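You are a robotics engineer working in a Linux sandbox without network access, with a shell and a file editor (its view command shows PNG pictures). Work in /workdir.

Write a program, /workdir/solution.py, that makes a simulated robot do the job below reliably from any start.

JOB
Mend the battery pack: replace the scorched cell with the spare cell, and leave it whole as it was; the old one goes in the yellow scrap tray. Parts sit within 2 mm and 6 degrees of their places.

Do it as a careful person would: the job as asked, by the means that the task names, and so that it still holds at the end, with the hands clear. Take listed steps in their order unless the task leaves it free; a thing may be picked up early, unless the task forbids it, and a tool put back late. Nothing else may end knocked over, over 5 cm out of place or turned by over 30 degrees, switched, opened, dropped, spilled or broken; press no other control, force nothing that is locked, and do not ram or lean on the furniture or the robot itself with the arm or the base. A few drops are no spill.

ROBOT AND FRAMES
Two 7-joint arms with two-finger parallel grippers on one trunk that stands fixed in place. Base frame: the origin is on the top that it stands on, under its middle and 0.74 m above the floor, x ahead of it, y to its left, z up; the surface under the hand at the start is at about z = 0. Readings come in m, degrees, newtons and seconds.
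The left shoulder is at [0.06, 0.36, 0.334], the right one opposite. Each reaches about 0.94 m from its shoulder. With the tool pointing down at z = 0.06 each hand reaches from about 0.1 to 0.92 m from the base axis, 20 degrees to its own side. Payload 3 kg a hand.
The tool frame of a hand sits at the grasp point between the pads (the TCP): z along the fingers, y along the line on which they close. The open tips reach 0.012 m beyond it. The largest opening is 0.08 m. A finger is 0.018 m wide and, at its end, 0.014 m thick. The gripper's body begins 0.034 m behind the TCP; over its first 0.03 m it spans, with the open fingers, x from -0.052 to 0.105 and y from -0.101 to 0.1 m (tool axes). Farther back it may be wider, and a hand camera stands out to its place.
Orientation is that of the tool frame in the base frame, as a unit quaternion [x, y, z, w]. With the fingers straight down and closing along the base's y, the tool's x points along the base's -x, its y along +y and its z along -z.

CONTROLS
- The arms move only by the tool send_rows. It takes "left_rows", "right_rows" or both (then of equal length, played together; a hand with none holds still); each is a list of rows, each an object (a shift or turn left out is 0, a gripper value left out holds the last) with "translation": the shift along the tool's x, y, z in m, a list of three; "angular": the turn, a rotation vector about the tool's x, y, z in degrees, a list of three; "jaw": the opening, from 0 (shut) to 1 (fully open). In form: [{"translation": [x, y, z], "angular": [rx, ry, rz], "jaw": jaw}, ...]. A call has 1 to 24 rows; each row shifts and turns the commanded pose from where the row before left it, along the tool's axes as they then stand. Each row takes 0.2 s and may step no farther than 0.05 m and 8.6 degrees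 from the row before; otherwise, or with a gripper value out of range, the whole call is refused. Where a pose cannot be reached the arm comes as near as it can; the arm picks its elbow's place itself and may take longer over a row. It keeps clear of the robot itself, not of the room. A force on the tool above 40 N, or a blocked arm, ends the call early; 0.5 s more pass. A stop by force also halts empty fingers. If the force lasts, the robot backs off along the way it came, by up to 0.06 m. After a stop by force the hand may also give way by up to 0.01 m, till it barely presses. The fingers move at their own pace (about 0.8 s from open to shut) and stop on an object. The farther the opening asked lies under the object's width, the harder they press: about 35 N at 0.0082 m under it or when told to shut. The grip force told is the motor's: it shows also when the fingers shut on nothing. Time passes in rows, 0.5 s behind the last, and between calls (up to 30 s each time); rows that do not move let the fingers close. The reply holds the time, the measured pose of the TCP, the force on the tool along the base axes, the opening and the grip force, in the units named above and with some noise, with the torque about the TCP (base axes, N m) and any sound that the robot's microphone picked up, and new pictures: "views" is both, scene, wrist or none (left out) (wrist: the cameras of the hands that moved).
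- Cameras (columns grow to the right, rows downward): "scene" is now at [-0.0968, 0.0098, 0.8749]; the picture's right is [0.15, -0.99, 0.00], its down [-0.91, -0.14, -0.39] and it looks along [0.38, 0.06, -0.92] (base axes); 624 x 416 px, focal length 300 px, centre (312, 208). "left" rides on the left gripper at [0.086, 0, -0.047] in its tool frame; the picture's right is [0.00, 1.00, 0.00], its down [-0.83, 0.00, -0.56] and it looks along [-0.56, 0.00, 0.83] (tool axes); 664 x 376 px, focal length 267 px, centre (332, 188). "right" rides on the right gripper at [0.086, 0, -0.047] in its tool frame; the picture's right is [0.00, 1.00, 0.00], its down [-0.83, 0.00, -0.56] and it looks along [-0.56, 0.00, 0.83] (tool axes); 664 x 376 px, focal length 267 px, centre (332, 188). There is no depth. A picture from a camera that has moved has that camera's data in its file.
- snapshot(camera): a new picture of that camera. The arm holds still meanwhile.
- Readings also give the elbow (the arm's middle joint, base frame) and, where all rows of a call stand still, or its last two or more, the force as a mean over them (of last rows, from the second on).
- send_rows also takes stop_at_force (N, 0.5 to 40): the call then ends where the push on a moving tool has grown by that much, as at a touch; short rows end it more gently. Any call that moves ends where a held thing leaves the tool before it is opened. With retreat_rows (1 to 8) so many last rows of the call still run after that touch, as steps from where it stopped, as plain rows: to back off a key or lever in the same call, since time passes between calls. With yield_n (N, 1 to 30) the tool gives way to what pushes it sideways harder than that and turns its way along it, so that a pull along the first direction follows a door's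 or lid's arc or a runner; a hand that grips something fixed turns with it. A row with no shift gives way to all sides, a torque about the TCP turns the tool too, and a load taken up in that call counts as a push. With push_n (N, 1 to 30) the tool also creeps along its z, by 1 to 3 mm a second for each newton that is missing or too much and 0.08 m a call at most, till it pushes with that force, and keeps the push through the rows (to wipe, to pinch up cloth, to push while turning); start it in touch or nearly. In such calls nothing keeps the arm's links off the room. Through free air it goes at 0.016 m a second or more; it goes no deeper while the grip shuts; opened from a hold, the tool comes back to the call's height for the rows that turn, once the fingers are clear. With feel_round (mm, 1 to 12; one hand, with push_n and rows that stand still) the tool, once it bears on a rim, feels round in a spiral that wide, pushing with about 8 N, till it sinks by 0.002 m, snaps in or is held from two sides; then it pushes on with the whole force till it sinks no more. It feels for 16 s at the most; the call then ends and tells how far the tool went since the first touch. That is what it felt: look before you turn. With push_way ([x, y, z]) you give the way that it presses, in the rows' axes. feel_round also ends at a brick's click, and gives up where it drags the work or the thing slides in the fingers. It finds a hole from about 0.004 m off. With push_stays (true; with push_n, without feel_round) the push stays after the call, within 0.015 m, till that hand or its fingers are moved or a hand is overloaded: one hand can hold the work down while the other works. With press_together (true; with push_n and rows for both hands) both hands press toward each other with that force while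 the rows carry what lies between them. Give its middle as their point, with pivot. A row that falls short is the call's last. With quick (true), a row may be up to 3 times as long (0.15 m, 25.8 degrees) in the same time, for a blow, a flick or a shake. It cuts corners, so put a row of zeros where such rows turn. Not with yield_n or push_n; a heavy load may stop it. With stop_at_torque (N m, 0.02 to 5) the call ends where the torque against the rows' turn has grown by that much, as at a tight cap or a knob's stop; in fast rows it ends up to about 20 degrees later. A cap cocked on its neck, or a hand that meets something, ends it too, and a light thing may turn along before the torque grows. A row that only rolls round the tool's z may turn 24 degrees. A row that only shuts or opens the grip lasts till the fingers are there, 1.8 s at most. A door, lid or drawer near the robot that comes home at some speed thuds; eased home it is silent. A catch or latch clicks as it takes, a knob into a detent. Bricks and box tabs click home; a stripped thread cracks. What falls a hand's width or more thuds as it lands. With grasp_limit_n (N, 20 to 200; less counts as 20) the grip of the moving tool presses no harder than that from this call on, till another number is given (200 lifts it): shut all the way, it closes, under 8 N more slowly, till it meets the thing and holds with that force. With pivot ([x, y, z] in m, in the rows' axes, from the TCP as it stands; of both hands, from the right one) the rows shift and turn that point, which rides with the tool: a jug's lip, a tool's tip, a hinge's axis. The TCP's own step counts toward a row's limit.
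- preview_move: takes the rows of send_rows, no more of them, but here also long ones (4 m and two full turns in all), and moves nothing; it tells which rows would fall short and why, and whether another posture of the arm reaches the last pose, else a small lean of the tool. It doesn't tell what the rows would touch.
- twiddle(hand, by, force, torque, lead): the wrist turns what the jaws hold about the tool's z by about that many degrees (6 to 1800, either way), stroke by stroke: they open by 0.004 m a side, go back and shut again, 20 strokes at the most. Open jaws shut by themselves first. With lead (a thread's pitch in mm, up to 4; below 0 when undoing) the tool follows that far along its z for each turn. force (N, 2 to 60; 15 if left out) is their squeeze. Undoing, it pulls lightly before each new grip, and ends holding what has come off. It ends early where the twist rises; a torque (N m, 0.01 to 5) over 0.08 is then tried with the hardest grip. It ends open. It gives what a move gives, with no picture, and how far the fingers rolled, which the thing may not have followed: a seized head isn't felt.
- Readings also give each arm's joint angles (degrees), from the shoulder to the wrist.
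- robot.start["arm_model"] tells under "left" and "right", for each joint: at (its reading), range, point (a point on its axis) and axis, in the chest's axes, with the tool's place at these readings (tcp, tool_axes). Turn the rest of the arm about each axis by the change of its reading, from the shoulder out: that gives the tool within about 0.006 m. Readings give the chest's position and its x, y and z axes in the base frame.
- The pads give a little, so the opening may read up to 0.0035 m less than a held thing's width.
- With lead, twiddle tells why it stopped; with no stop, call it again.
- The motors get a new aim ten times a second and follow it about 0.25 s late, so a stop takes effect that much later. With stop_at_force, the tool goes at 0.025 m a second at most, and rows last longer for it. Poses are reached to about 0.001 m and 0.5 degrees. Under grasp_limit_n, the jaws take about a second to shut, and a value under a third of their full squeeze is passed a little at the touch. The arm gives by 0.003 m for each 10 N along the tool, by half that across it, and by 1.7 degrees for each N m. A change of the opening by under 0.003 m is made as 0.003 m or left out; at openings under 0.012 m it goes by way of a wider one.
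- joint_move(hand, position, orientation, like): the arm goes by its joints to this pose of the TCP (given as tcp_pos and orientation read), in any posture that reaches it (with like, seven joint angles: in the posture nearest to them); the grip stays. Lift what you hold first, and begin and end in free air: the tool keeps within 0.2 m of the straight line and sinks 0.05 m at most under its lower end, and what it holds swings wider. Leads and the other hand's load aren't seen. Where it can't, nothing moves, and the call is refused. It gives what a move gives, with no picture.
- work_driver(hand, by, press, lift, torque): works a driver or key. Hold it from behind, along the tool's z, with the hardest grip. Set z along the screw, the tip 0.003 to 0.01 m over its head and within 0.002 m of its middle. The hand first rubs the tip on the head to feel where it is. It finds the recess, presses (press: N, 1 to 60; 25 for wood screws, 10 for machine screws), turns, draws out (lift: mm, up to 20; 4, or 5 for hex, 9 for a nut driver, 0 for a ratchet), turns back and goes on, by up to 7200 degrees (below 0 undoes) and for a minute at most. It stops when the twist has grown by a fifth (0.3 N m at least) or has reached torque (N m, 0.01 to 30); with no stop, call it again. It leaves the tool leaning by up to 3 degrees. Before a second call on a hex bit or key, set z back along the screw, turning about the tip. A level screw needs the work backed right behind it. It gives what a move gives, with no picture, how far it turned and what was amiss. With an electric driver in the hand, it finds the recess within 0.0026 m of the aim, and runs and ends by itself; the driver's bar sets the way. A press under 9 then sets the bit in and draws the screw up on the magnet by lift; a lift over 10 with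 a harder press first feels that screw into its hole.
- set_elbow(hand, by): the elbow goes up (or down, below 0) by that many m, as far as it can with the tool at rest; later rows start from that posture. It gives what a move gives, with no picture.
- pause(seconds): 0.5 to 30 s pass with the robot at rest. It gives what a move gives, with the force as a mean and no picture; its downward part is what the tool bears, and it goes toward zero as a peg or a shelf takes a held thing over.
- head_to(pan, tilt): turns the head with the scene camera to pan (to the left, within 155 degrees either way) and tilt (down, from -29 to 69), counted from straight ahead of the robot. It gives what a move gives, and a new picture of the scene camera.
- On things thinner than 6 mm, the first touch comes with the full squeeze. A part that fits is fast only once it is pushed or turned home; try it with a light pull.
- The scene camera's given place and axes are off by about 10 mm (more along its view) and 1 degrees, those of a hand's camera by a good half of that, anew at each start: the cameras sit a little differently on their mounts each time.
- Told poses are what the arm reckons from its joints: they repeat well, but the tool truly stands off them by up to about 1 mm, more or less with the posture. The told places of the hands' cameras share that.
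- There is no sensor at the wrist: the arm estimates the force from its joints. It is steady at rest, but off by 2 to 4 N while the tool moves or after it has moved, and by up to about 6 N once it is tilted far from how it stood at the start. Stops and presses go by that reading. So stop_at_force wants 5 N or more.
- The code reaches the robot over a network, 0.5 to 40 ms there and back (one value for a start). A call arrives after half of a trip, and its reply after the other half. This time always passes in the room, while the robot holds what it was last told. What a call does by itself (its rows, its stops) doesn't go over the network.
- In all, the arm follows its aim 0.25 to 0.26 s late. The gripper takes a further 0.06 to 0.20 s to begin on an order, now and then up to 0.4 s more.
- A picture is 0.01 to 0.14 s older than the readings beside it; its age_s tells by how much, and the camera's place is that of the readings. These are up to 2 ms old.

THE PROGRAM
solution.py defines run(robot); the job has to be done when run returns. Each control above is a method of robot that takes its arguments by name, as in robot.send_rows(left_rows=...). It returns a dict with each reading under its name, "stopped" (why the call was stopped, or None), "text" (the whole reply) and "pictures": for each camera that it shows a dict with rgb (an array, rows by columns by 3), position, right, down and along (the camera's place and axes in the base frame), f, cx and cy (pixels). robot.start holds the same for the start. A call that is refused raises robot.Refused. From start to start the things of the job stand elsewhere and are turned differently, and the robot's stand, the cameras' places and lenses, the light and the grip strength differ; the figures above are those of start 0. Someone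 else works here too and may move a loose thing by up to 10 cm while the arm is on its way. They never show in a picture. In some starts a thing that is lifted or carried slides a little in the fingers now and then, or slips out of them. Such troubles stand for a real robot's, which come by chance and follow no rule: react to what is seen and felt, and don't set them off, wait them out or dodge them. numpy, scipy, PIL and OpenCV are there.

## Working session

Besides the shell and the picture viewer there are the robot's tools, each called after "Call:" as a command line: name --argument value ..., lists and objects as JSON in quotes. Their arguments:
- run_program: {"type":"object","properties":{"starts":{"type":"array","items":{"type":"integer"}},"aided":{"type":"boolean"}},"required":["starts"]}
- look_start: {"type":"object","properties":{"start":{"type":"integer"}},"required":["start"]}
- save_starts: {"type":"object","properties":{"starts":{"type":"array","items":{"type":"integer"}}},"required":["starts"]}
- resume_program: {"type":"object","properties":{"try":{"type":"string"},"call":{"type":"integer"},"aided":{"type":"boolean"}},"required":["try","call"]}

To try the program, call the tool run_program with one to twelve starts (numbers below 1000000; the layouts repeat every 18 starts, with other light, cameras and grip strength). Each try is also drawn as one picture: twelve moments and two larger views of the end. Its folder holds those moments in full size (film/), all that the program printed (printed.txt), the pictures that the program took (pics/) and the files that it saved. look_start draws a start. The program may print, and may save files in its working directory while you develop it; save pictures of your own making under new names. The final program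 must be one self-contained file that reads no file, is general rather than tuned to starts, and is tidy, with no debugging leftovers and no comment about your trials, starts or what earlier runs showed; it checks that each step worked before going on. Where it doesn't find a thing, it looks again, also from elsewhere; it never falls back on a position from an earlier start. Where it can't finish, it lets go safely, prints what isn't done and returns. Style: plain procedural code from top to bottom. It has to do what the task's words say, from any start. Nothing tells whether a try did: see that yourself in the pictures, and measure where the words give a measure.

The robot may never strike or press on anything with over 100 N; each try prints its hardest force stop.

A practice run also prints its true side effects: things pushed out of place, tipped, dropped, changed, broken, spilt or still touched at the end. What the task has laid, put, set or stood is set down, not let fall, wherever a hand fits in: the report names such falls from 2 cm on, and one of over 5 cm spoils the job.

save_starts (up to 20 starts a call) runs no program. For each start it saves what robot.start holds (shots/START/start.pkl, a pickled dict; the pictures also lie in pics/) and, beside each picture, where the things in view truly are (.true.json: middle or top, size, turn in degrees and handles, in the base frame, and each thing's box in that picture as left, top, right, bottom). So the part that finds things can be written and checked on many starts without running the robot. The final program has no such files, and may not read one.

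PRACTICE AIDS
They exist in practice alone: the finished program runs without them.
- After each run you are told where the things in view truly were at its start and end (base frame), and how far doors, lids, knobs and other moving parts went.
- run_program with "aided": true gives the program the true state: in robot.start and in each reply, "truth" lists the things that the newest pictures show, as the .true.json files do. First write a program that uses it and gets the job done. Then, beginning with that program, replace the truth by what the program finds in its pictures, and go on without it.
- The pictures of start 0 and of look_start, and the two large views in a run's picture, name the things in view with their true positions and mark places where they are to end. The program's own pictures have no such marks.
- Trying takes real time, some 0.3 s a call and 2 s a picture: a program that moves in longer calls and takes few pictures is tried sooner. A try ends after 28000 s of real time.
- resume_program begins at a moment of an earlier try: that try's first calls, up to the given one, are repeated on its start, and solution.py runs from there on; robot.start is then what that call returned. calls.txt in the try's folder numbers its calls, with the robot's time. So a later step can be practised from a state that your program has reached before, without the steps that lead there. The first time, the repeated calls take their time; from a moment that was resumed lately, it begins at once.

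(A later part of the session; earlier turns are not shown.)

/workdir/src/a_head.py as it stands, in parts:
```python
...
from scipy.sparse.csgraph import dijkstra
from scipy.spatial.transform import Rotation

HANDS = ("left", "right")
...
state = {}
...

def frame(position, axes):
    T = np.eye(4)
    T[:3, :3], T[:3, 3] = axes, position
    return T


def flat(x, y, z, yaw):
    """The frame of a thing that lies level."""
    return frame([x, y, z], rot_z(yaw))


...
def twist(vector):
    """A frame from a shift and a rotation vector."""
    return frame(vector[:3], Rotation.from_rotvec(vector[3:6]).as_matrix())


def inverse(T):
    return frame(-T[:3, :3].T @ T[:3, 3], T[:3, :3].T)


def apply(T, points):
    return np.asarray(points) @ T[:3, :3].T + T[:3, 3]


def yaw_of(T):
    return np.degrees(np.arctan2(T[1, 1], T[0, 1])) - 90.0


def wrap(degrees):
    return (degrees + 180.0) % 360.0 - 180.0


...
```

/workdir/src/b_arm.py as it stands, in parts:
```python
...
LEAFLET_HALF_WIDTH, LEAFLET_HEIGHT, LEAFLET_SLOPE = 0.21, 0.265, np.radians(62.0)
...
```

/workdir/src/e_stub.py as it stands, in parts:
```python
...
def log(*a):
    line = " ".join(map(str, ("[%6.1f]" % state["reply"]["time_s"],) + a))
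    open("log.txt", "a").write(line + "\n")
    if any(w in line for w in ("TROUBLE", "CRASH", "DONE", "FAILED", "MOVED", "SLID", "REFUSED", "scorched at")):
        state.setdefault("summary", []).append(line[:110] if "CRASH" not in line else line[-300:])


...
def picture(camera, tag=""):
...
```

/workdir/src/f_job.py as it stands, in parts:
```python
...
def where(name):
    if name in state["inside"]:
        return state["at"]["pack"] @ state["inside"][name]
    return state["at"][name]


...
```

View /workdir/v/a1.png

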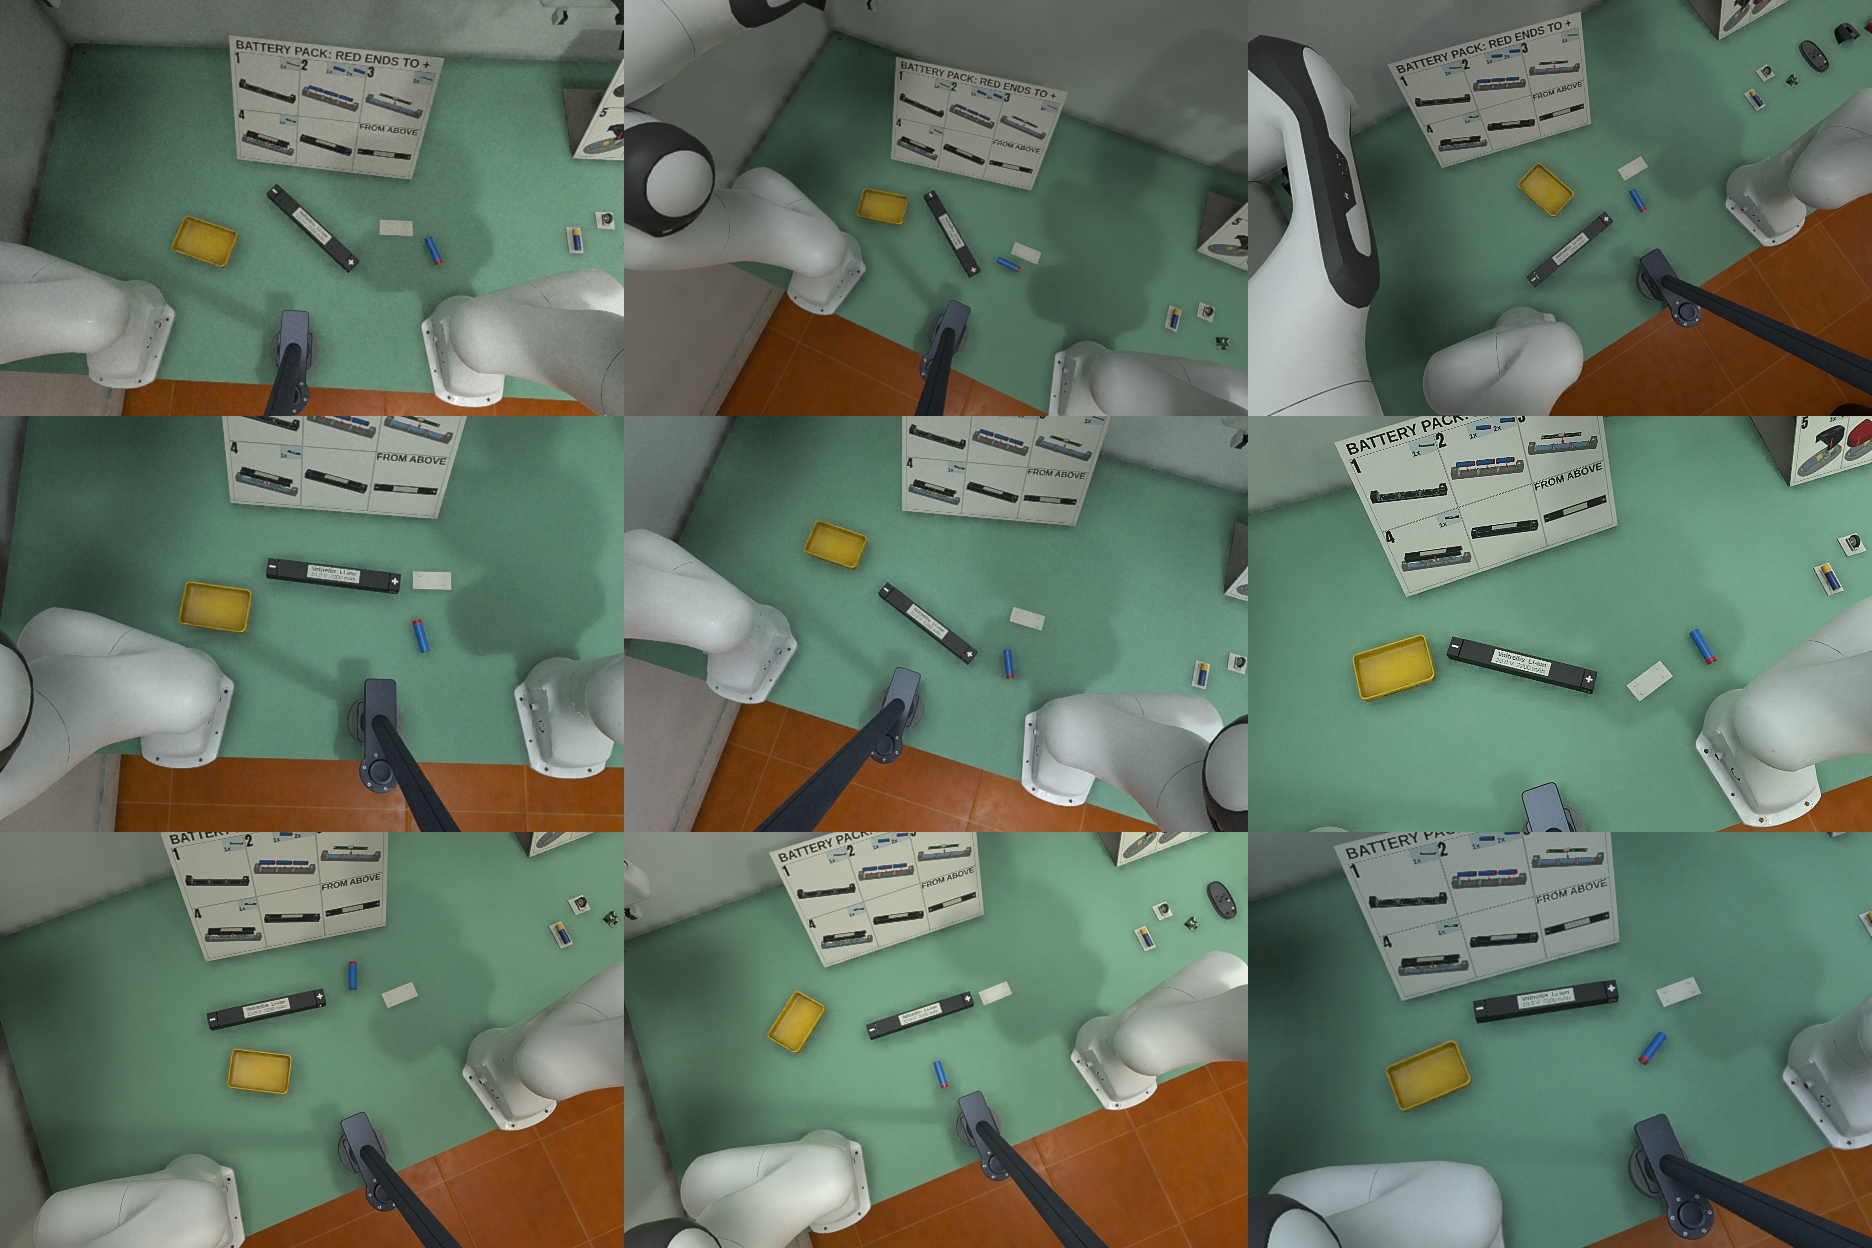

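View /workdir/v/a2.png

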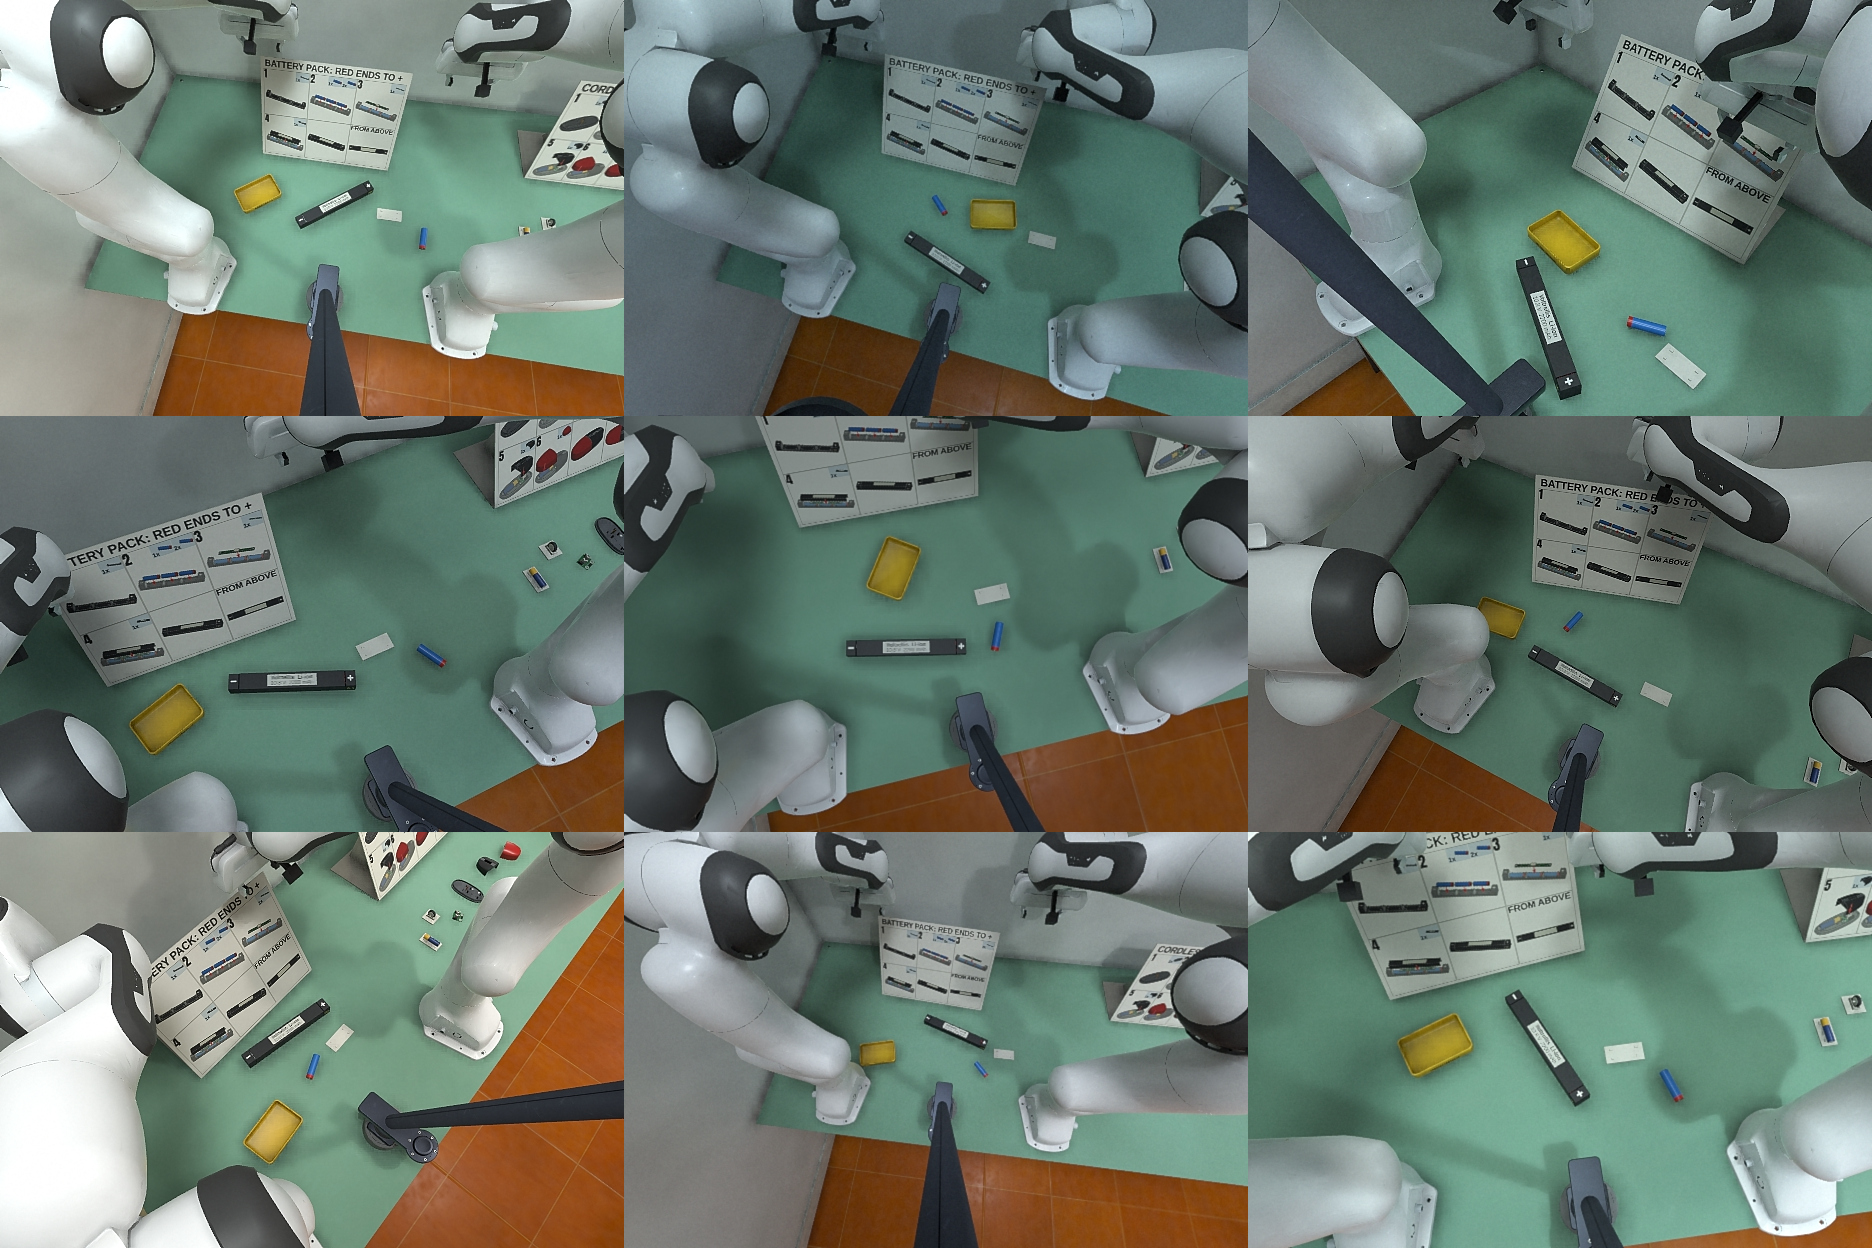

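```bash
cd /workdir; grep -h MOVED runs/01[45]*/log.txt | head -20; python3 - <<'E'
from PIL import Image
import numpy as np
def crop(f,box,s,g=0.6):
    i=Image.open(f).convert('RGB').rotate(180).crop(box)
    i=Image.fromarray((255*(np.asarray(i)/255.)**g).astype(np.uint8))
    return i.resize((i.width*s,i.height*s),Image.BICUBIC)
a=crop('runs/015_start1/pics/129_left.png',(380,0,664,376),3)
b=crop('runs/015_start1/pics/140_left.png',(280,20,520,376),3)
M=Image.new('RGB',(a.width+b.width,a.height));M.paste(a,(0,0));M.paste(b,(a.width,0));M.save('v/a1.png')
E
```

```text
[ 184.1] MOVED cover (0.3507 -0.0803 0.0011 -123.0) -> (0.4020 -0.0990 0.0005 -125.0)
```

View /workdir/v/a1.png

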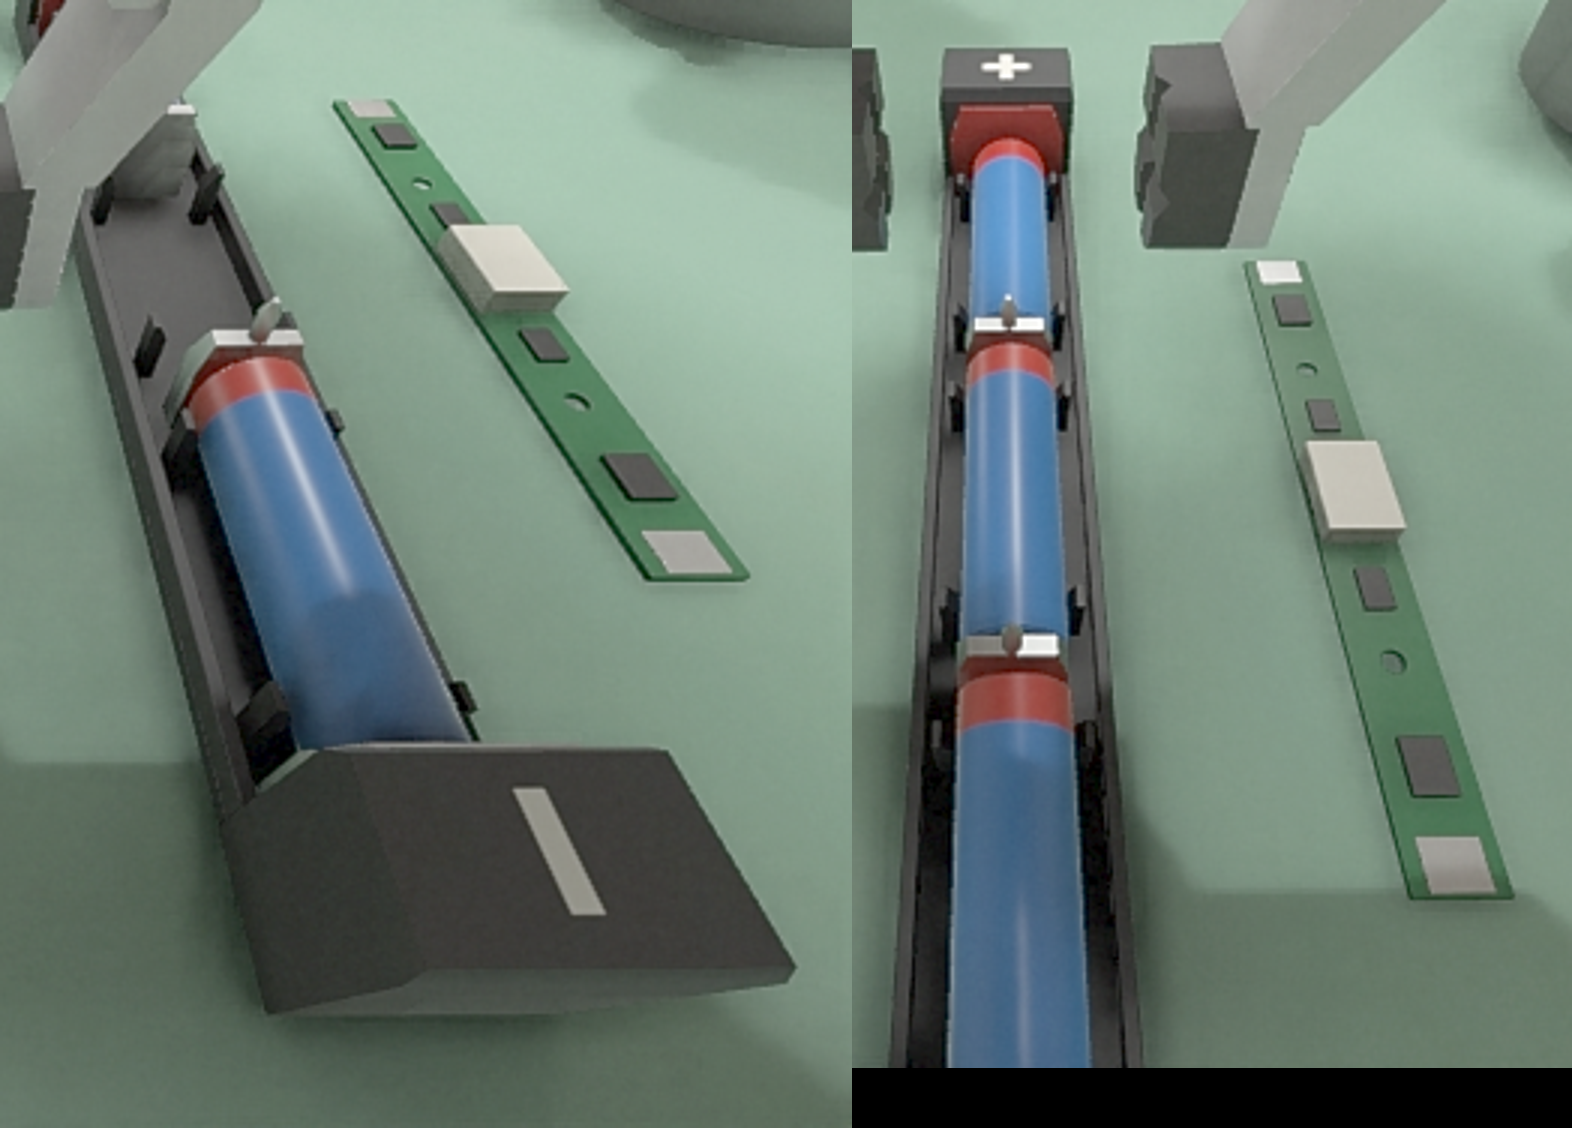

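```bash
cd /workdir/src; sed -i 's/^from scipy.spatial.transform import Rotation/from scipy.spatial import ConvexHull\nfrom scipy.spatial.transform import Rotation/' a_head.py
cat > e_see.py <<'E'


# ---------------------------------------------------------------- shapes
# A shape is a list of convex solids. Colours are logarithms of their ratio to the table's colour.

COLOURS = {"table": (0, 0, 0), "black": (-0.75, -1.05, -0.85), "white": (0.3, 0.0, 0.12), "blue": (-0.9, -0.5, 0.05),
           "red": (0.2, -1.1, -1.0), "brown": (-0.35, -0.9, -1.0), "green": (-0.8, -0.55, -0.8),
           "yellow": (0.2, -0.25, -1.5)}
TINTS = np.array(list(COLOURS.values()))
COLOUR = {name: index for index, name in enumerate(COLOURS)}


def solid(colour, points):
    hull = ConvexHull(points)
    ends = np.stack([np.roll(hull.simplices, 1, 1), np.roll(hull.simplices, 2, 1)], -1)
    return {"colour": COLOUR[colour], "points": hull.points, "faces": hull.equations, "beside": hull.neighbors,
            "edges": hull.points[ends], "planes": np.unique(hull.equations.round(8), axis=0)}


def box(colour, middle, half_x, half_y, bottom, top):
    return solid(colour, [(middle + x, y, z) for x in (-half_x, half_x) for y in (-half_y, half_y) for z in (bottom, top)])


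def rod(colour, start, end, bottom):
    turn = np.radians(np.arange(0, 360, 15))
    return solid(colour, [(x, 0.009 * np.cos(a), bottom + 0.009 + 0.009 * np.sin(a)) for x in (start, end) for a in turn])


def cell(x=0.0, z=0.0):
    return [rod("blue", x - 0.032, x + 0.025, z), rod("red", x + 0.025, x + 0.032, z)]


def scorched(x=0.0, z=0.0):
    return [rod("brown", x - 0.032, x + 0.032, z)]


def board(z=0.0):
    top = z + 0.0016
    return ([box("green", 0, 0.075, 0.008, z, top), box("white", 0, 0.01, 0.008, top, z + 0.007)]
            + [part for side in (1, -1) for part in (box("white", side * 0.069, 0.004, 0.005, top, top + 0.0001),
                                                     box("black", side * 0.054, 0.005, 0.004, top, top + 0.001),
                                                     box("black", side * 0.022, 0.004, 0.003, top, top + 0.001))])


def cover(z=0.0):
    return [box("black", 0, 0.1075, 0.017, z, z + 0.023), box("white", 0, 0.045, 0.013, z + 0.023, z + 0.0231)]


def shell():
    marks = [(-0.119, 0.006, 0.0015), (0.119, 0.006, 0.0015), (0.119, 0.0015, 0.006)]
    return ([box("black", 0, 0.13, 0.017, 0, 0.003)]
            + [solid("black", [(x, side * y, z) for x in (-0.13, 0.13) for y in (0.0155, 0.017) for z in (0, 0.008)])
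               for side in (1, -1)]
            + [box("black", side * 0.1195, 0.0105, 0.017, 0, 0.031) for side in (1, -1)]
            + [box("white", *mark, 0.031, 0.0311) for mark in marks])


def tray():
    turn = np.radians(np.arange(0, 91, 30))
    return [solid("yellow", [(i * (x + 0.01 * np.cos(a)), j * (y + 0.01 * np.sin(a)), z) for a in turn
                             for i in (1, -1) for j in (1, -1) for x, y, z in ((0.051, 0.0285, 0), (0.055, 0.0325, 0.025))])]


def leaflet():
    back = LEAFLET_HEIGHT / np.tan(LEAFLET_SLOPE)
    return [solid("white", [(x, y, z) for x in (-LEAFLET_HALF_WIDTH, LEAFLET_HALF_WIDTH)
                            for y, z in ((0, 0), (0.002, 0), (back, LEAFLET_HEIGHT))])]


def cast(shape, origins, ways):
    """For each ray, how far along it the shape is met, and the index of the solid there (-1 for none)."""
    nearest, index = np.full(len(ways), np.inf), np.full(len(ways), -1)
    for number, part in enumerate(shape):
        normals, offsets = part["planes"][:, :3].T, part["planes"][:, 3]
        slope = ways @ normals + 1e-12
        steps = -(origins @ normals + offsets) / slope
        enter, leave = np.where(slope < 0, steps, 0).max(1), np.where(slope > 0, steps, np.inf).min(1)
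        met = (enter < leave) & (enter < nearest)
        nearest[met], index[met] = enter[met], number
    return nearest, index


def colours_met(shape, index):
    return np.array([part["colour"] for part in shape] + [COLOUR["table"]])[index]


# ---------------------------------------------------------------- pictures

def develop(raw):
    """Prepares a picture: its colours relative to the table's, and how likely each named colour is."""
    rgb = cv2.GaussianBlur(raw["rgb"][..., :3].astype(np.float32), (0, 0), 0.6) + 8
    tint = np.log(rgb)
    green = np.minimum(tint[..., 1] - tint[..., 0], tint[..., 1] - tint[..., 2] + 0.15)
    tint -= np.median(tint[green > 0.7 * np.percentile(green, 85)], axis=0)
    away = tint[:, :, None] - TINTS.astype(np.float32)
    light = away.mean(-1)
    cost = ((away - light[..., None]) ** 2).sum(-1) / (0.1 + 0.2 * TINTS.std(1)) ** 2 + (light / 0.35) ** 2
    likely = np.exp((cost.min(-1, keepdims=True) - cost) / 2)
    told = frame(raw["position"], np.transpose([raw["right"], raw["down"], raw["along"]]))
    return {"rgb": rgb, "tint": tint, "likely": (likely / likely.sum(-1, keepdims=True)).astype(np.float32), "told": told,
            "f": raw["f"], "centre": np.array([raw["cx"], raw["cy"]]) - 0.5, "free": np.ones(rgb.shape[:2], np.float32)}


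def eye(shot):
    """The frame of the camera that took the picture."""
    return shot["told"] @ state["mount"][shot["camera"]]


def project(shot, points):
    """Pixels of points that are given in the camera's frame."""
    return points[..., :2] / np.maximum(points[..., 2:], 0.005) * shot["f"] + shot["centre"]


def sample(image, pixels):
    return cv2.remap(image, pixels.astype(np.float32), None, cv2.INTER_LINEAR)


def blank_out(shot, points):
    pixels = project(shot, apply(inverse(eye(shot)), points))
    cv2.fillConvexPoly(shot["free"], cv2.convexHull(pixels.round().astype(np.int32)), 0)


def finger_points(opening, side):
    return [(x, side * (opening / 2 + y), z) for x in (-0.0115, 0.0115)
            for y, z in ((-0.001, 0.013), (0.016, 0.013), (-0.001, -0.012), (0.012, -0.04), (0.036, -0.04))]


# ---------------------------------------------------------------- fitting a shape to its edges

def outline(shot, shape, T):
    """Visible points on the borders between a shape's colours, the outward way in the picture, and the colour step."""
    to_camera = inverse(eye(shot)) @ T
    camera = inverse(to_camera)
    points, normals = [], []
    for part in shape:
        front = part["faces"] @ camera[:, 3] > 0
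        edges = part["edges"][front[:, None] & ~front[part["beside"]]]
        count = np.ceil(np.linalg.norm(edges[:, 1] - edges[:, 0], axis=1) / 0.002).astype(int).clip(1, 60)
        share = np.concatenate([(np.arange(n) + 0.5) / n for n in count])[:, None]
        start, end = np.repeat(edges, count, 0).transpose(1, 0, 2)
        normal = np.cross(start - camera[:3, 3], end - start)
        normal *= np.sign(normal @ (camera[:3, 3] - part["points"].mean(0)))[:, None]
        points.append(start + share * (end - start))
        normals.append((normal @ camera[:3, :3])[:, :2])
    points, normals = np.vstack(points), np.vstack(normals)
    normals /= np.linalg.norm(normals, axis=1, keepdims=True)
    seen = apply(to_camera, points)
    pixels = project(shot, seen)
    keep = (seen[:, 2] > 0.02) & (sample(shot["free"], pixels[None])[0] > 0.99)
    points, normals, pixels, seen = points[keep], normals[keep], pixels[keep], seen[keep]
    aside = np.pad(normals, ((0, 0), (0, 1))) * seen[:, 2:] / shot["f"]
    rays = np.vstack([seen + step * aside for step in (0, -0.3, -1.8, 0.3, 1.8)]) @ camera[:3, :3].T
    depth, index = cast(shape, camera[:3, 3], rays)
    _, inner, far_inner, outer, far_outer = colours_met(shape, index).reshape(5, -1)
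    keep = (depth[:len(points)] > 1 - 0.0003 / seen[:, 2]) & (inner != outer) & (inner == far_inner) & (outer == far_outer)
    return points[keep], pixels[keep], normals[keep], (TINTS[outer] - TINTS[inner])[keep]


def find_edges(shot, shape, T, reach):
    """Searches across the shape's outline, up to reach pixels each way, for the steps in colour that belong there."""
    points, pixels, normals, step = outline(shot, shape, T)
    if not len(points):
        return points, pixels, normals, np.zeros(0)
    offsets = np.arange(-reach - 2, reach + 2.1, 0.5)
    across = pixels[:, None] + offsets[:, None] * normals[:, None]
    size = np.linalg.norm(step, axis=1, keepdims=True)
    tint, rgb = (np.einsum("nkc,nc->nk", sample(shot[key], across), step / size) for key in ("tint", "rgb"))
    free = sample(shot["free"], across) > 0.99
    rise = (tint[:, 6:] - tint[:, :-6]) / size * free[:, 6:] * free[:, :-6]
    slope = rgb[:, 4:] - rgb[:, :-4]
    before, middle, after = slope[:, :-2], slope[:, 1:-1], slope[:, 2:]
    merit = np.minimum(rise, 0.7) * (middle >= before) * (middle > after) / (1 + (offsets[3:-3] / (reach + 1)) ** 2)
    row, best = np.arange(len(points)), merit.argmax(1)
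    bend = np.minimum(before + after - 2 * middle, -1e-6)[row, best]
    offset = offsets[3 + best] + np.clip((before - after)[row, best] / bend / 4, -0.25, 0.25)
    weight = np.clip(rise[row, best] / 0.15 - 1, 0, 1) * (merit[row, best] > 0)
    return points, pixels + offset[:, None] * normals, normals, weight


def adjust(shots, shape, T, loose, loose_mount=(0,) * 6, reaches=(10, 5, 3, 2), starts=None):
    """Fits the pose of a shape, and if that is loose the camera's mount, to the edges in the pictures.

    The two looseness vectors tell how far each may be off: shifts, then turns. Returns the pose and the share of
    the outline that lies on edges."""
    scale, mount = np.concatenate([loose, loose_mount]), state["mount"][shots[0]["camera"]]
    active, change = scale > 0, np.zeros(12)

    def misses(values):
        change[active] = values * scale[active]
        state["mount"][shots[0]["camera"]] = mount @ twist(change[6:])
        pose = T @ twist(change)
        return np.concatenate([((project(shot, apply(inverse(eye(shot)) @ pose, points)) - pixels) * normals).sum(1)
                               for shot, (points, pixels, normals, _) in zip(shots, found)])

    values = np.zeros(active.sum())
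    for reach in reaches:
        poses, starts = starts or [T @ twist(change)] * len(shots), None
        found = [find_edges(shot, shape, pose, reach) for shot, pose in zip(shots, poses)]
        weight = np.concatenate([edges[3] for edges in found])
        for tolerance in np.geomspace(reach, 0.3 + reach / 10, 6):
            miss = misses(values)
            slope = np.transpose([misses(values + step) - miss for step in np.eye(len(values)) / 100]) * 100
            trust = weight / (1 + (miss / tolerance) ** 2) ** 2
            values -= np.linalg.solve(slope.T * trust @ slope + np.eye(len(values)), slope.T @ (trust * miss) + values)
        miss = misses(values)
    state["last"] = found, miss, weight  # DEBUG
    return T @ twist(change), np.sum((abs(miss) < 0.8) * (weight > 0.3)) / max(len(miss), 30)


# ---------------------------------------------------------------- searching the table

def template(shape):
    """Points on the upper side of a shape and round it, with their colours and weights."""
    corners = np.vstack([part["points"] for part in shape])
    (x0, y0), (x1, y1) = corners.min(0)[:2] - 0.009, corners.max(0)[:2] + 0.009
    grid = np.dstack(np.meshgrid(np.arange(x0, x1, 0.001), np.arange(y0, y1, 0.001)) + (np.ones(1),))
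E
sed -i '/^def template/,$d' e_see.py
cat > t_data.py <<'E'


import pickle, glob, json, sys
from PIL import Image, ImageDraw
TRUE = {"pack": "battery pack shell", "cover": "pack cover", "board": "protection board", "spare": "spare cell",
        "scorched": "scorched cell", "tray": "yellow scrap tray"}


def true_frame(t):
    return flat(t["centre"][0], t["centre"][1], t["centre"][2] - t["size"][2] / 2, t["yaw"])


def truth_of(s, name):
    for t in s["truth"]:
        if t["name"] == TRUE[name]:
            return true_frame(t)


def P(T):
    return "(%.4f %.4f %.4f %.1f)" % (*T[:3, 3], wrap(yaw_of(T)))


def V(T):
    return np.concatenate([T[:3, 3] * 1000, np.degrees(Rotation.from_matrix(T[:3, :3]).as_rotvec())]).round(2)


def load(run):
    S = pickle.load(open("/workdir/runs/%s/shots.pkl" % run, "rb"))
    F = [f for f in sorted(glob.glob("/workdir/runs/%s/pics/*.png" % run)) if "/000_" not in f]
    for s, f in zip(S, F):
        s["file"] = f
    return S


def shot_of(s):
    raw = dict(s["cam"], rgb=np.asarray(Image.open(s["file"]).convert("RGB")))
    shot = develop(raw)
    shot["camera"] = s["camera"]
    if s["camera"] != "scene":
        for side in (1, -1):
            blank_out(shot, apply(s["tool"][s["camera"]], finger_points(s["width"][s["camera"]], side)))
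    return shot


def overlay(shot, shape, T, scale=3, box=None, gamma=0.7):
    rgb = np.clip(shot["rgb"] - 8, 0, 255) / 255
    rgb = (255 * rgb ** gamma * (0.7 + 0.3 * shot["free"][..., None])).astype(np.uint8)
    im = Image.fromarray(rgb).resize((rgb.shape[1] * scale, rgb.shape[0] * scale), Image.BICUBIC)
    d = ImageDraw.Draw(im)
    _, px, n, _ = outline(shot, shape, T)
    _, got, _, w = find_edges(shot, shape, T, 2)
    for p, g, ww in zip(px, got, w):
        x, y = (p + 0.5) * scale
        ok = ww > 0.3 and np.linalg.norm(p - g) < 0.8
        d.rectangle([x - 0.5, y - 0.5, x + 0.5, y + 0.5], fill=(0, 255, 0) if ok else (255, 0, 255))
    if box is None:
        lo, hi = px.min(0) - 12, px.max(0) + 12
        box = (max(0, lo[0]), max(0, lo[1]), min(rgb.shape[1], hi[0]), min(rgb.shape[0], hi[1]))
    im = im.crop(tuple(int(b * scale) for b in box))
    return im if shot["camera"] == "scene" else im.rotate(180)


def sheet(ims, out, width=1900):
    x = y = h = 0
    places = []
    for im in ims:
        if x + im.width > width and x:
            x, y, h = 0, y + h, 0
        places.append((x, y))
        x, h = x + im.width + 4, max(h, im.height + 4)
    M = Image.new("RGB", (max(p[0] + i.width for p, i in zip(places, ims)), y + h))
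    for p, im in zip(places, ims):
        M.paste(im, p)
    M.save(out)


np.set_printoptions(suppress=True, linewidth=160)
state["mount"] = {c: np.eye(4) for c in ("left", "right", "scene")}
E
cat > t_cal.py <<'E'
closed = shell() + cover(0.008)
ims = []
for k in range(1, 10):
    S = load("015_start%d" % k)
    for hand in HANDS:
        state["mount"][hand] = np.eye(4)
        ss = [s for s in S if s["tag"] == "calibrate" and s["camera"] == hand]
        shots = [shot_of(s) for s in ss]
        T = truth_of(ss[0], "pack")
        t0 = time.time()
        each = [adjust([sh], closed, T, (0.01, 0.01, 0.006, 0.015, 0.015, 0.02), reaches=(20, 12, 6, 3, 2)) for sh in shots]
        F, q = adjust(shots, closed, T, (0.02, 0.02, 0, 0, 0, 0.05), (0.006,) * 3 + (0.012,) * 3, reaches=(3, 3, 2), starts=[e[0] for e in each])
        found, miss, w = state["last"]
        print(k, hand, len(shots), [round(e[1], 2) for e in each], "q %.2f rms %.2f" % (q, np.sqrt(np.mean(miss[w > 0.5] ** 2))), V(state["mount"][hand]), V(inverse(T) @ F)[[0, 1, 5]], "%.1fs" % (time.time() - t0))
        if k == 1 and hand == "left":
            ims += [overlay(shot_of(s), closed, F) for s in ss[:3]]
sheet(ims, "/workdir/v/a1.png")
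E
cat > /workdir/src/t.sh <<'E'
#!/bin/bash
cd /workdir/src; f=$1; shift; cat a_head.py b_arm.py d_plan.py e_see.py t_data.py $f > /tmp/t_$f; OMP_NUM_THREADS=1 python3 /tmp/t_$f "$@"
E
chmod +x t.sh; ./t.sh t_cal.py
```

```text
1 left 5 [np.float64(0.64), np.float64(0.74), np.float64(0.74), np.float64(0.74), np.float64(0.74)] q 0.71 rms 0.74 [ 1.31  2.83 -6.8   0.61 -0.09  0.76] [-0.76  0.8  -0.35] 0.5s
1 right 5 [np.float64(0.64), np.float64(0.71), np.float64(0.8), np.float64(0.79), np.float64(0.85)] q 0.69 rms 0.73 [ 5.88  0.64 -2.24 -0.2  -0.46  0.11] [-0.12  0.93 -0.62] 0.5s
2 left 5 [np.float64(0.7), np.float64(0.79), np.float64(0.78), np.float64(0.87), np.float64(0.79)] q 0.72 rms 0.67 [-2.49 -1.9  -1.14 -0.25  0.08  0.31] [ 0.45 -0.48  0.05] 0.5s
2 right 5 [np.float64(0.67), np.float64(0.72), np.float64(0.78), np.float64(0.73), np.float64(0.83)] q 0.67 rms 0.77 [-3.29 -0.47  0.04 -0.36  0.04 -0.03] [0.74 0.49 0.2 ] 0.5sTraceback (most recent call last):
  File "/tmp/t_t_cal.py", line 652, in <module>
    T = truth_of(ss[0], "pack")
                 ~~^^^
IndexError: list index out of range
```

```bash
cd /workdir/src; cat >> t_data.py <<'E'
RUNS = ["015_start%d" % k for k in range(1, 10)]


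def calibrate_run(S, closed, say=True):
    out = {}
    for hand in HANDS:
        state["mount"][hand] = np.eye(4)
        ss = [s for s in S if s["tag"] == "calibrate" and s["camera"] == hand]
        if len(ss) < 2:
            continue
        shots = [shot_of(s) for s in ss]
        T = next(t for t in (truth_of(s, "pack") for s in ss + S) if t is not None)
        each = [adjust([sh], closed, T, (0.01, 0.01, 0.006, 0.015, 0.015, 0.02), reaches=(20, 12, 6, 3, 2)) for sh in shots]
        F, q = adjust(shots, closed, T, (0.02, 0.02, 0, 0, 0, 0.05), (0.006,) * 3 + (0.012,) * 3, reaches=(3, 3, 2), starts=[e[0] for e in each])
        found, miss, w = state["last"]
        if say:
            print(hand, len(shots), np.round([e[1] for e in each], 2), "q %.2f rms %.2f" % (q, np.sqrt(np.mean(miss[w > 0.5] ** 2))), V(state["mount"][hand]), V(inverse(T) @ F)[[0, 1, 5]])
        out[hand] = shots, F
    return out


def ortho(shot, T, z, half, res=0.0002, gamma=0.7):
    x, y = np.meshgrid(np.arange(-half[0], half[0], res), -np.arange(-half[1], half[1], res))
    px = project(shot, apply(inverse(eye(shot)) @ T, np.dstack([x, y, x * 0 + z])))
    return (255 * (np.clip(sample(shot["rgb"], px) - 8, 0, 255) / 255) ** gamma).astype(np.uint8)
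E
cat > t_cal.py <<'E'
closed = [box("black", 0, 0.13, 0.017, 0, 0.031)]
ims = []
for r in RUNS[:2]:
    S = load(r)
    out = calibrate_run(S, closed)
    for sh in out["left"][0][:4]:
        im = Image.fromarray(ortho(sh, out["left"][1], 0.031, (0.14, 0.022), 0.00016))
        d = ImageDraw.Draw(im)
        for x in np.arange(-0.13, 0.131, 0.01):
            u = (x + 0.14) / 0.00016
            d.line([u, 0, u, 25], fill=(255, 0, 0))
        ims.append(im)
sheet(ims[:4], "/workdir/v/a1.png")
E
./t.sh t_cal.py
```

```text
left 5 [0.84 0.96 0.99 0.95 0.94] q 0.92 rms 0.43 [ 1.38  2.83 -6.73  0.6  -0.11  0.78] [-0.81  0.78 -0.37]
right 5 [0.81 0.98 0.96 0.93 0.97] q 0.86 rms 0.51 [ 5.77  0.82 -1.95 -0.19 -0.45  0.03] [-0.46  0.9  -0.54]
left 5 [0.97 0.97 0.96 0.98 0.89] q 0.94 rms 0.41 [-2.1  -1.7  -1.03 -0.21 -0.02  0.4 ] [ 0.35 -0.5  -0.06]
right 5 [0.92 0.95 0.73 0.87 0.91] q 0.84 rms 0.55 [-2.67 -0.07  0.01 -0.25 -0.12  0.12] [0.81 0.46 0.01]
```

View /workdir/v/a1.png

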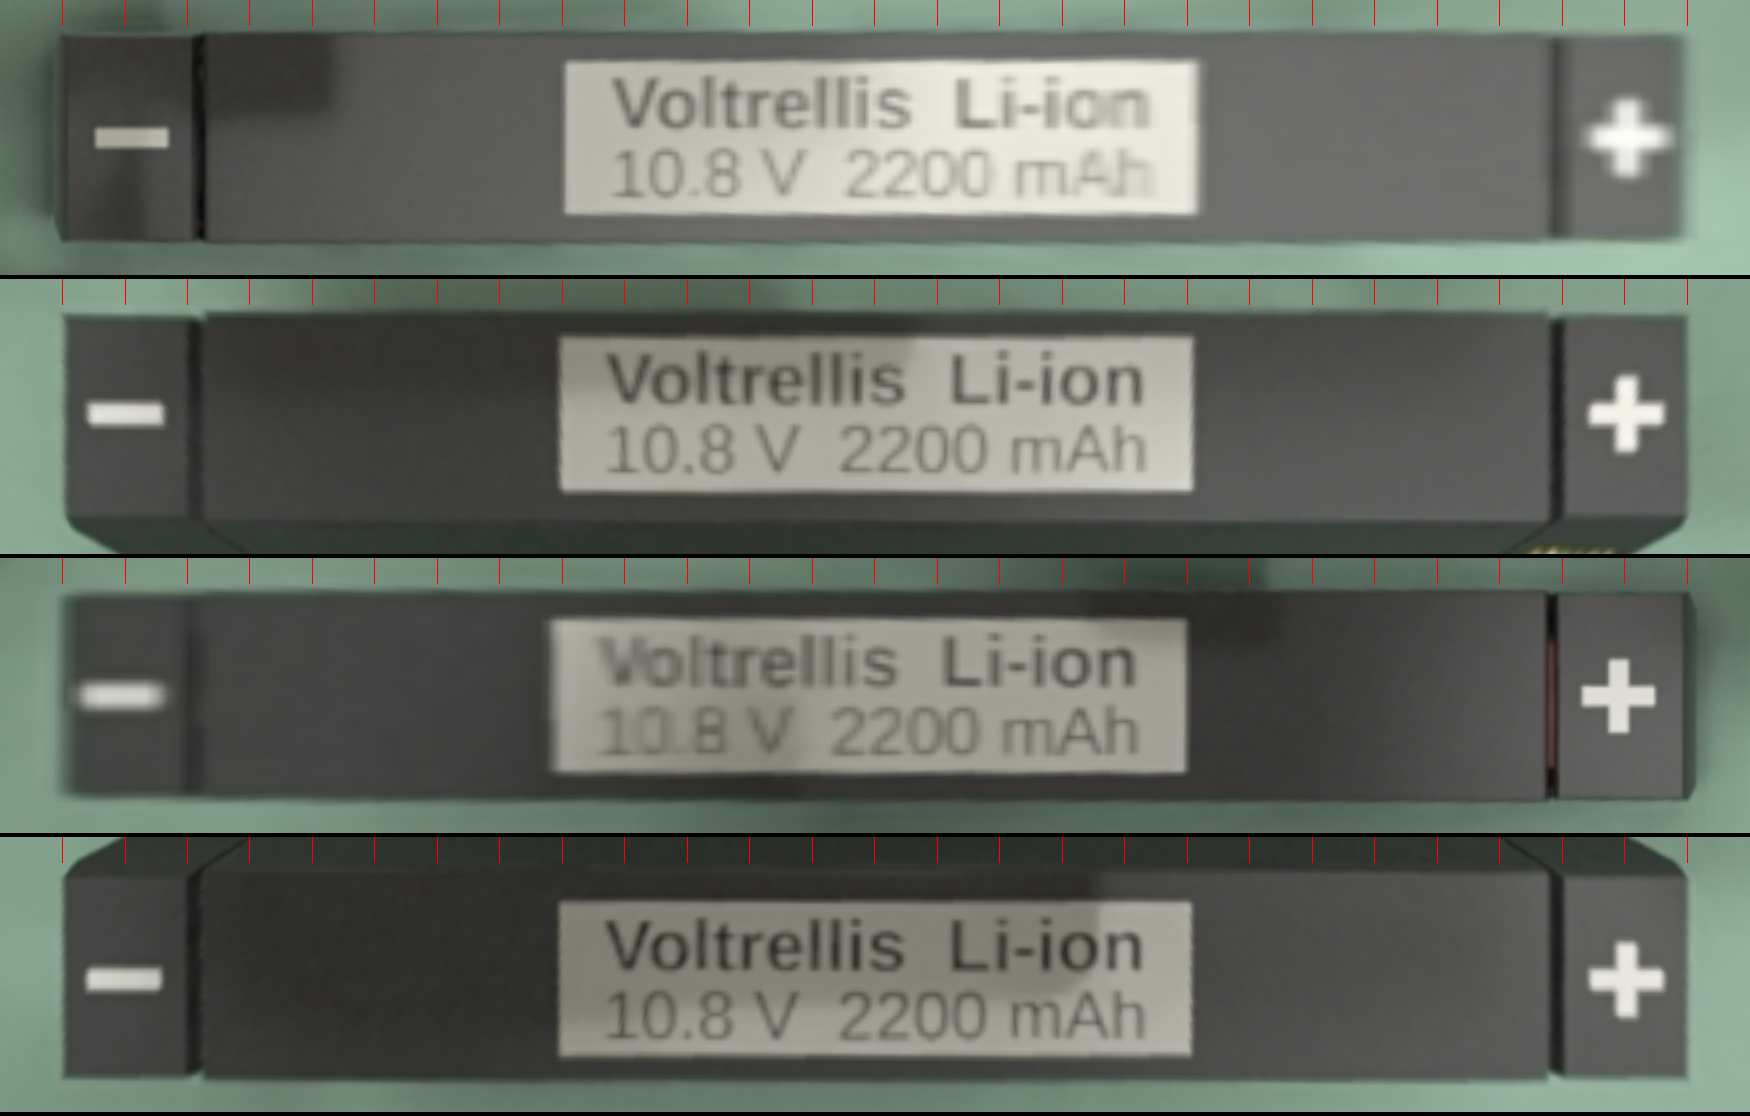

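```bash
cd /workdir/src; python3 - <<'E'
s=open('e_see.py').read()
s=s.replace("""    points, normals = np.vstack(points), np.vstack(normals)
""","""    owner = np.concatenate([[i] * len(p) for i, p in enumerate(points)]).astype(int)  # DEBUG
    points, normals = np.vstack(points), np.vstack(normals)
""")
s=s.replace("""    points, normals, pixels, seen = points[keep]""","""    owner = owner[keep]  # DEBUG
    points, normals, pixels, seen = points[keep]""")
s=s.replace("""    return points[keep], pixels[keep], normals[keep], (TINTS""","""    state["owner"], state["step"] = owner[keep], (TINTS[outer] - TINTS[inner])[keep]  # DEBUG
    return points[keep], pixels[keep], normals[keep], (TINTS""")
open('e_see.py','w').write(s)
E
cat >> t_data.py <<'E'


def fit_geometry(build, G, groups, free, rounds=4, reach=2):
    """groups: list of (shots, T, loose, loose_mount, mount). Returns updated G (mm)."""
    G = dict(G)
    for it in range(rounds):
        shape = build(G)
        lo = np.array([p["points"].min(0) for p in shape]); hi = np.array([p["points"].max(0) for p in shape])
        D = []
        for name in free:
            sh2 = build(dict(G, **{name: G[name] + 0.01}))
            D.append(((np.array([p["points"].min(0) for p in sh2]) - lo) / 0.01, (np.array([p["points"].max(0) for p in sh2]) - hi) / 0.01))
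        H, g = np.eye(len(free)) * 0.05, np.zeros(len(free))
        allm, biases, qs = [], [], []
        for grp in groups:
            shots, T, loose, loose_mount, mount = grp
            cam = shots[0]["camera"]
            state["mount"][cam] = mount
            T, q = adjust(shots, shape, T, loose, loose_mount, reaches=(reach + 1, reach))
            qs.append(q)
            grp[1], grp[4] = T, state["mount"][cam]
            A, B, r, W = [], [], [], []
            for vi, shot in enumerate(shots):
                pts, px, n, w = find_edges(shot, shape, T, reach)
                own, step = state["owner"], state["step"]
                C = inverse(eye(shot)) @ T
                f = lambda C, pts: ((project(shot, apply(C, pts)) - px) * n).sum(1)
                m = f(C, pts)
                u = (pts - lo[own]) / (hi - lo)[own]
                A.append(np.transpose([(f(C, pts + 0.01 * (dl[own] * (1 - u) + dh[own] * u)) - m) / 0.01 for dl, dh in D]))
                cols = [(f(C @ twist(np.eye(6)[i] * loose[i] * 0.01), pts) - m) / 0.01 for i in range(6)]
                cols += [(f(inverse(twist(np.eye(6)[i] * loose_mount[i] * 0.01)) @ C, pts) - m) / 0.01 for i in range(6)]
                cols += [np.sign(step.sum(1)) * 0.1]
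                for vj in range(len(shots)):
                    cols += [(f(C @ twist(np.eye(6)[i] * (0.00003 if i < 3 else 0.0001) * 0.01), pts) - m) / 0.01 * (vi == vj) for i in range(6)]
                B.append(np.transpose(cols)); r.append(m); W.append(w / (1 + (m / 0.7) ** 2) ** 2)
            A, B, r, W = np.vstack(A), np.vstack(B), np.concatenate(r), np.concatenate(W)
            N = np.linalg.inv(B.T * W @ B + np.eye(B.shape[1]))
            AB = A.T * W @ B
            H += A.T * W @ A - AB @ N @ AB.T
            g += A.T @ (W * r) - AB @ N @ (B.T @ (W * r))
            biases.append((N @ (B.T @ (W * r)))[12] * 0.1)
            allm.append(r[W > 0.1])
        d = -np.linalg.solve(H, g)
        for name, x in zip(free, d):
            G[name] += x
        print(it, "rms %.3f" % np.sqrt(np.mean(np.concatenate(allm) ** 2)), "q %.2f" % np.mean(qs), {k: round(float(G[k]), 2) for k in free})
    print("sd", dict(zip(free, np.sqrt(np.diag(np.linalg.inv(H))).round(2).tolist())), "bias", np.round(biases[:18], 2))
    return G


def mbox(c, *a):
    return box(c, *[x / 1000 for x in a])
E
cat > t_cal.py <<'E'
G = dict(L=130, W=17, H=31, e=110, cw=17, ch=31.3, lx=50.5, ly=12.3, lc=0, m=120, mx=6, my=1.65, cl=107.5, mz=0.1, lz=0.1)
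def build(G):
    g = type("g", (), G)
    return ([mbox("black", 0, g.L, g.W, 0, 8)] + [mbox("black", s * (g.L + g.e) / 2, (g.L - g.e) / 2, g.W, 0, g.H) for s in (1, -1)]
        + [mbox("white", *m, g.H, g.H + g.mz) for m in ((-g.m, g.mx, g.my), (g.m, g.mx, g.my), (g.m, g.my, g.mx))]
        + [mbox("black", 0, g.cl, g.cw, 8, g.ch), mbox("white", g.lc, g.lx, g.ly, g.ch, g.ch + g.lz)])
groups = []
for r in RUNS:
    out = calibrate_run(load(r), build(G), False)
    for hand, (shots, F) in out.items():
        groups.append([shots, F, (0.02, 0.02, 0, 0, 0, 0.05), (0.006,) * 3 + (0.012,) * 3, state["mount"][hand]])
G = fit_geometry(build, G, groups, ["W", "H", "cw", "ch", "lx", "ly", "lc", "m", "mx", "my", "L"])
E
time ./t.sh t_cal.py
```

```text
0 rms 0.410 q 0.84 {'W': 17.02, 'H': 30.9, 'cw': 16.94, 'ch': 31.28, 'lx': 50.24, 'ly': 12.13, 'lc': -0.05, 'm': 119.79, 'mx': 5.84, 'my': 1.53, 'L': 129.91}
1 rms 0.424 q 0.85 {'W': 17.03, 'H': 30.77, 'cw': 16.91, 'ch': 31.22, 'lx': 50.12, 'ly': 12.08, 'lc': -0.07, 'm': 119.64, 'mx': 5.73, 'my': 1.46, 'L': 129.85}
2 rms 0.432 q 0.84 {'W': 17.04, 'H': 30.68, 'cw': 16.89, 'ch': 31.18, 'lx': 50.06, 'ly': 12.07, 'lc': -0.08, 'm': 119.52, 'mx': 5.64, 'my': 1.42, 'L': 129.81}
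3 rms 0.434 q 0.83 {'W': 17.03, 'H': 30.62, 'cw': 16.88, 'ch': 31.16, 'lx': 50.02, 'ly': 12.06, 'lc': -0.09, 'm': 119.42, 'mx': 5.57, 'my': 1.38, 'L': 129.78}
sd {'W': 0.02, 'H': 0.05, 'cw': 0.02, 'ch': 0.05, 'lx': 0.03, 'ly': 0.02, 'lc': 0.02, 'm': 0.04, 'mx': 0.03, 'my': 0.02, 'L': 0.04} bias [0.13 0.25 0.25 0.2  0.22 0.23 0.09 0.26 0.18 0.09 0.24 0.14 0.21 0.13 0.11 0.1  0.27]
real	0m27.650s
user	0m26.214s
sys	0m1.235s
```

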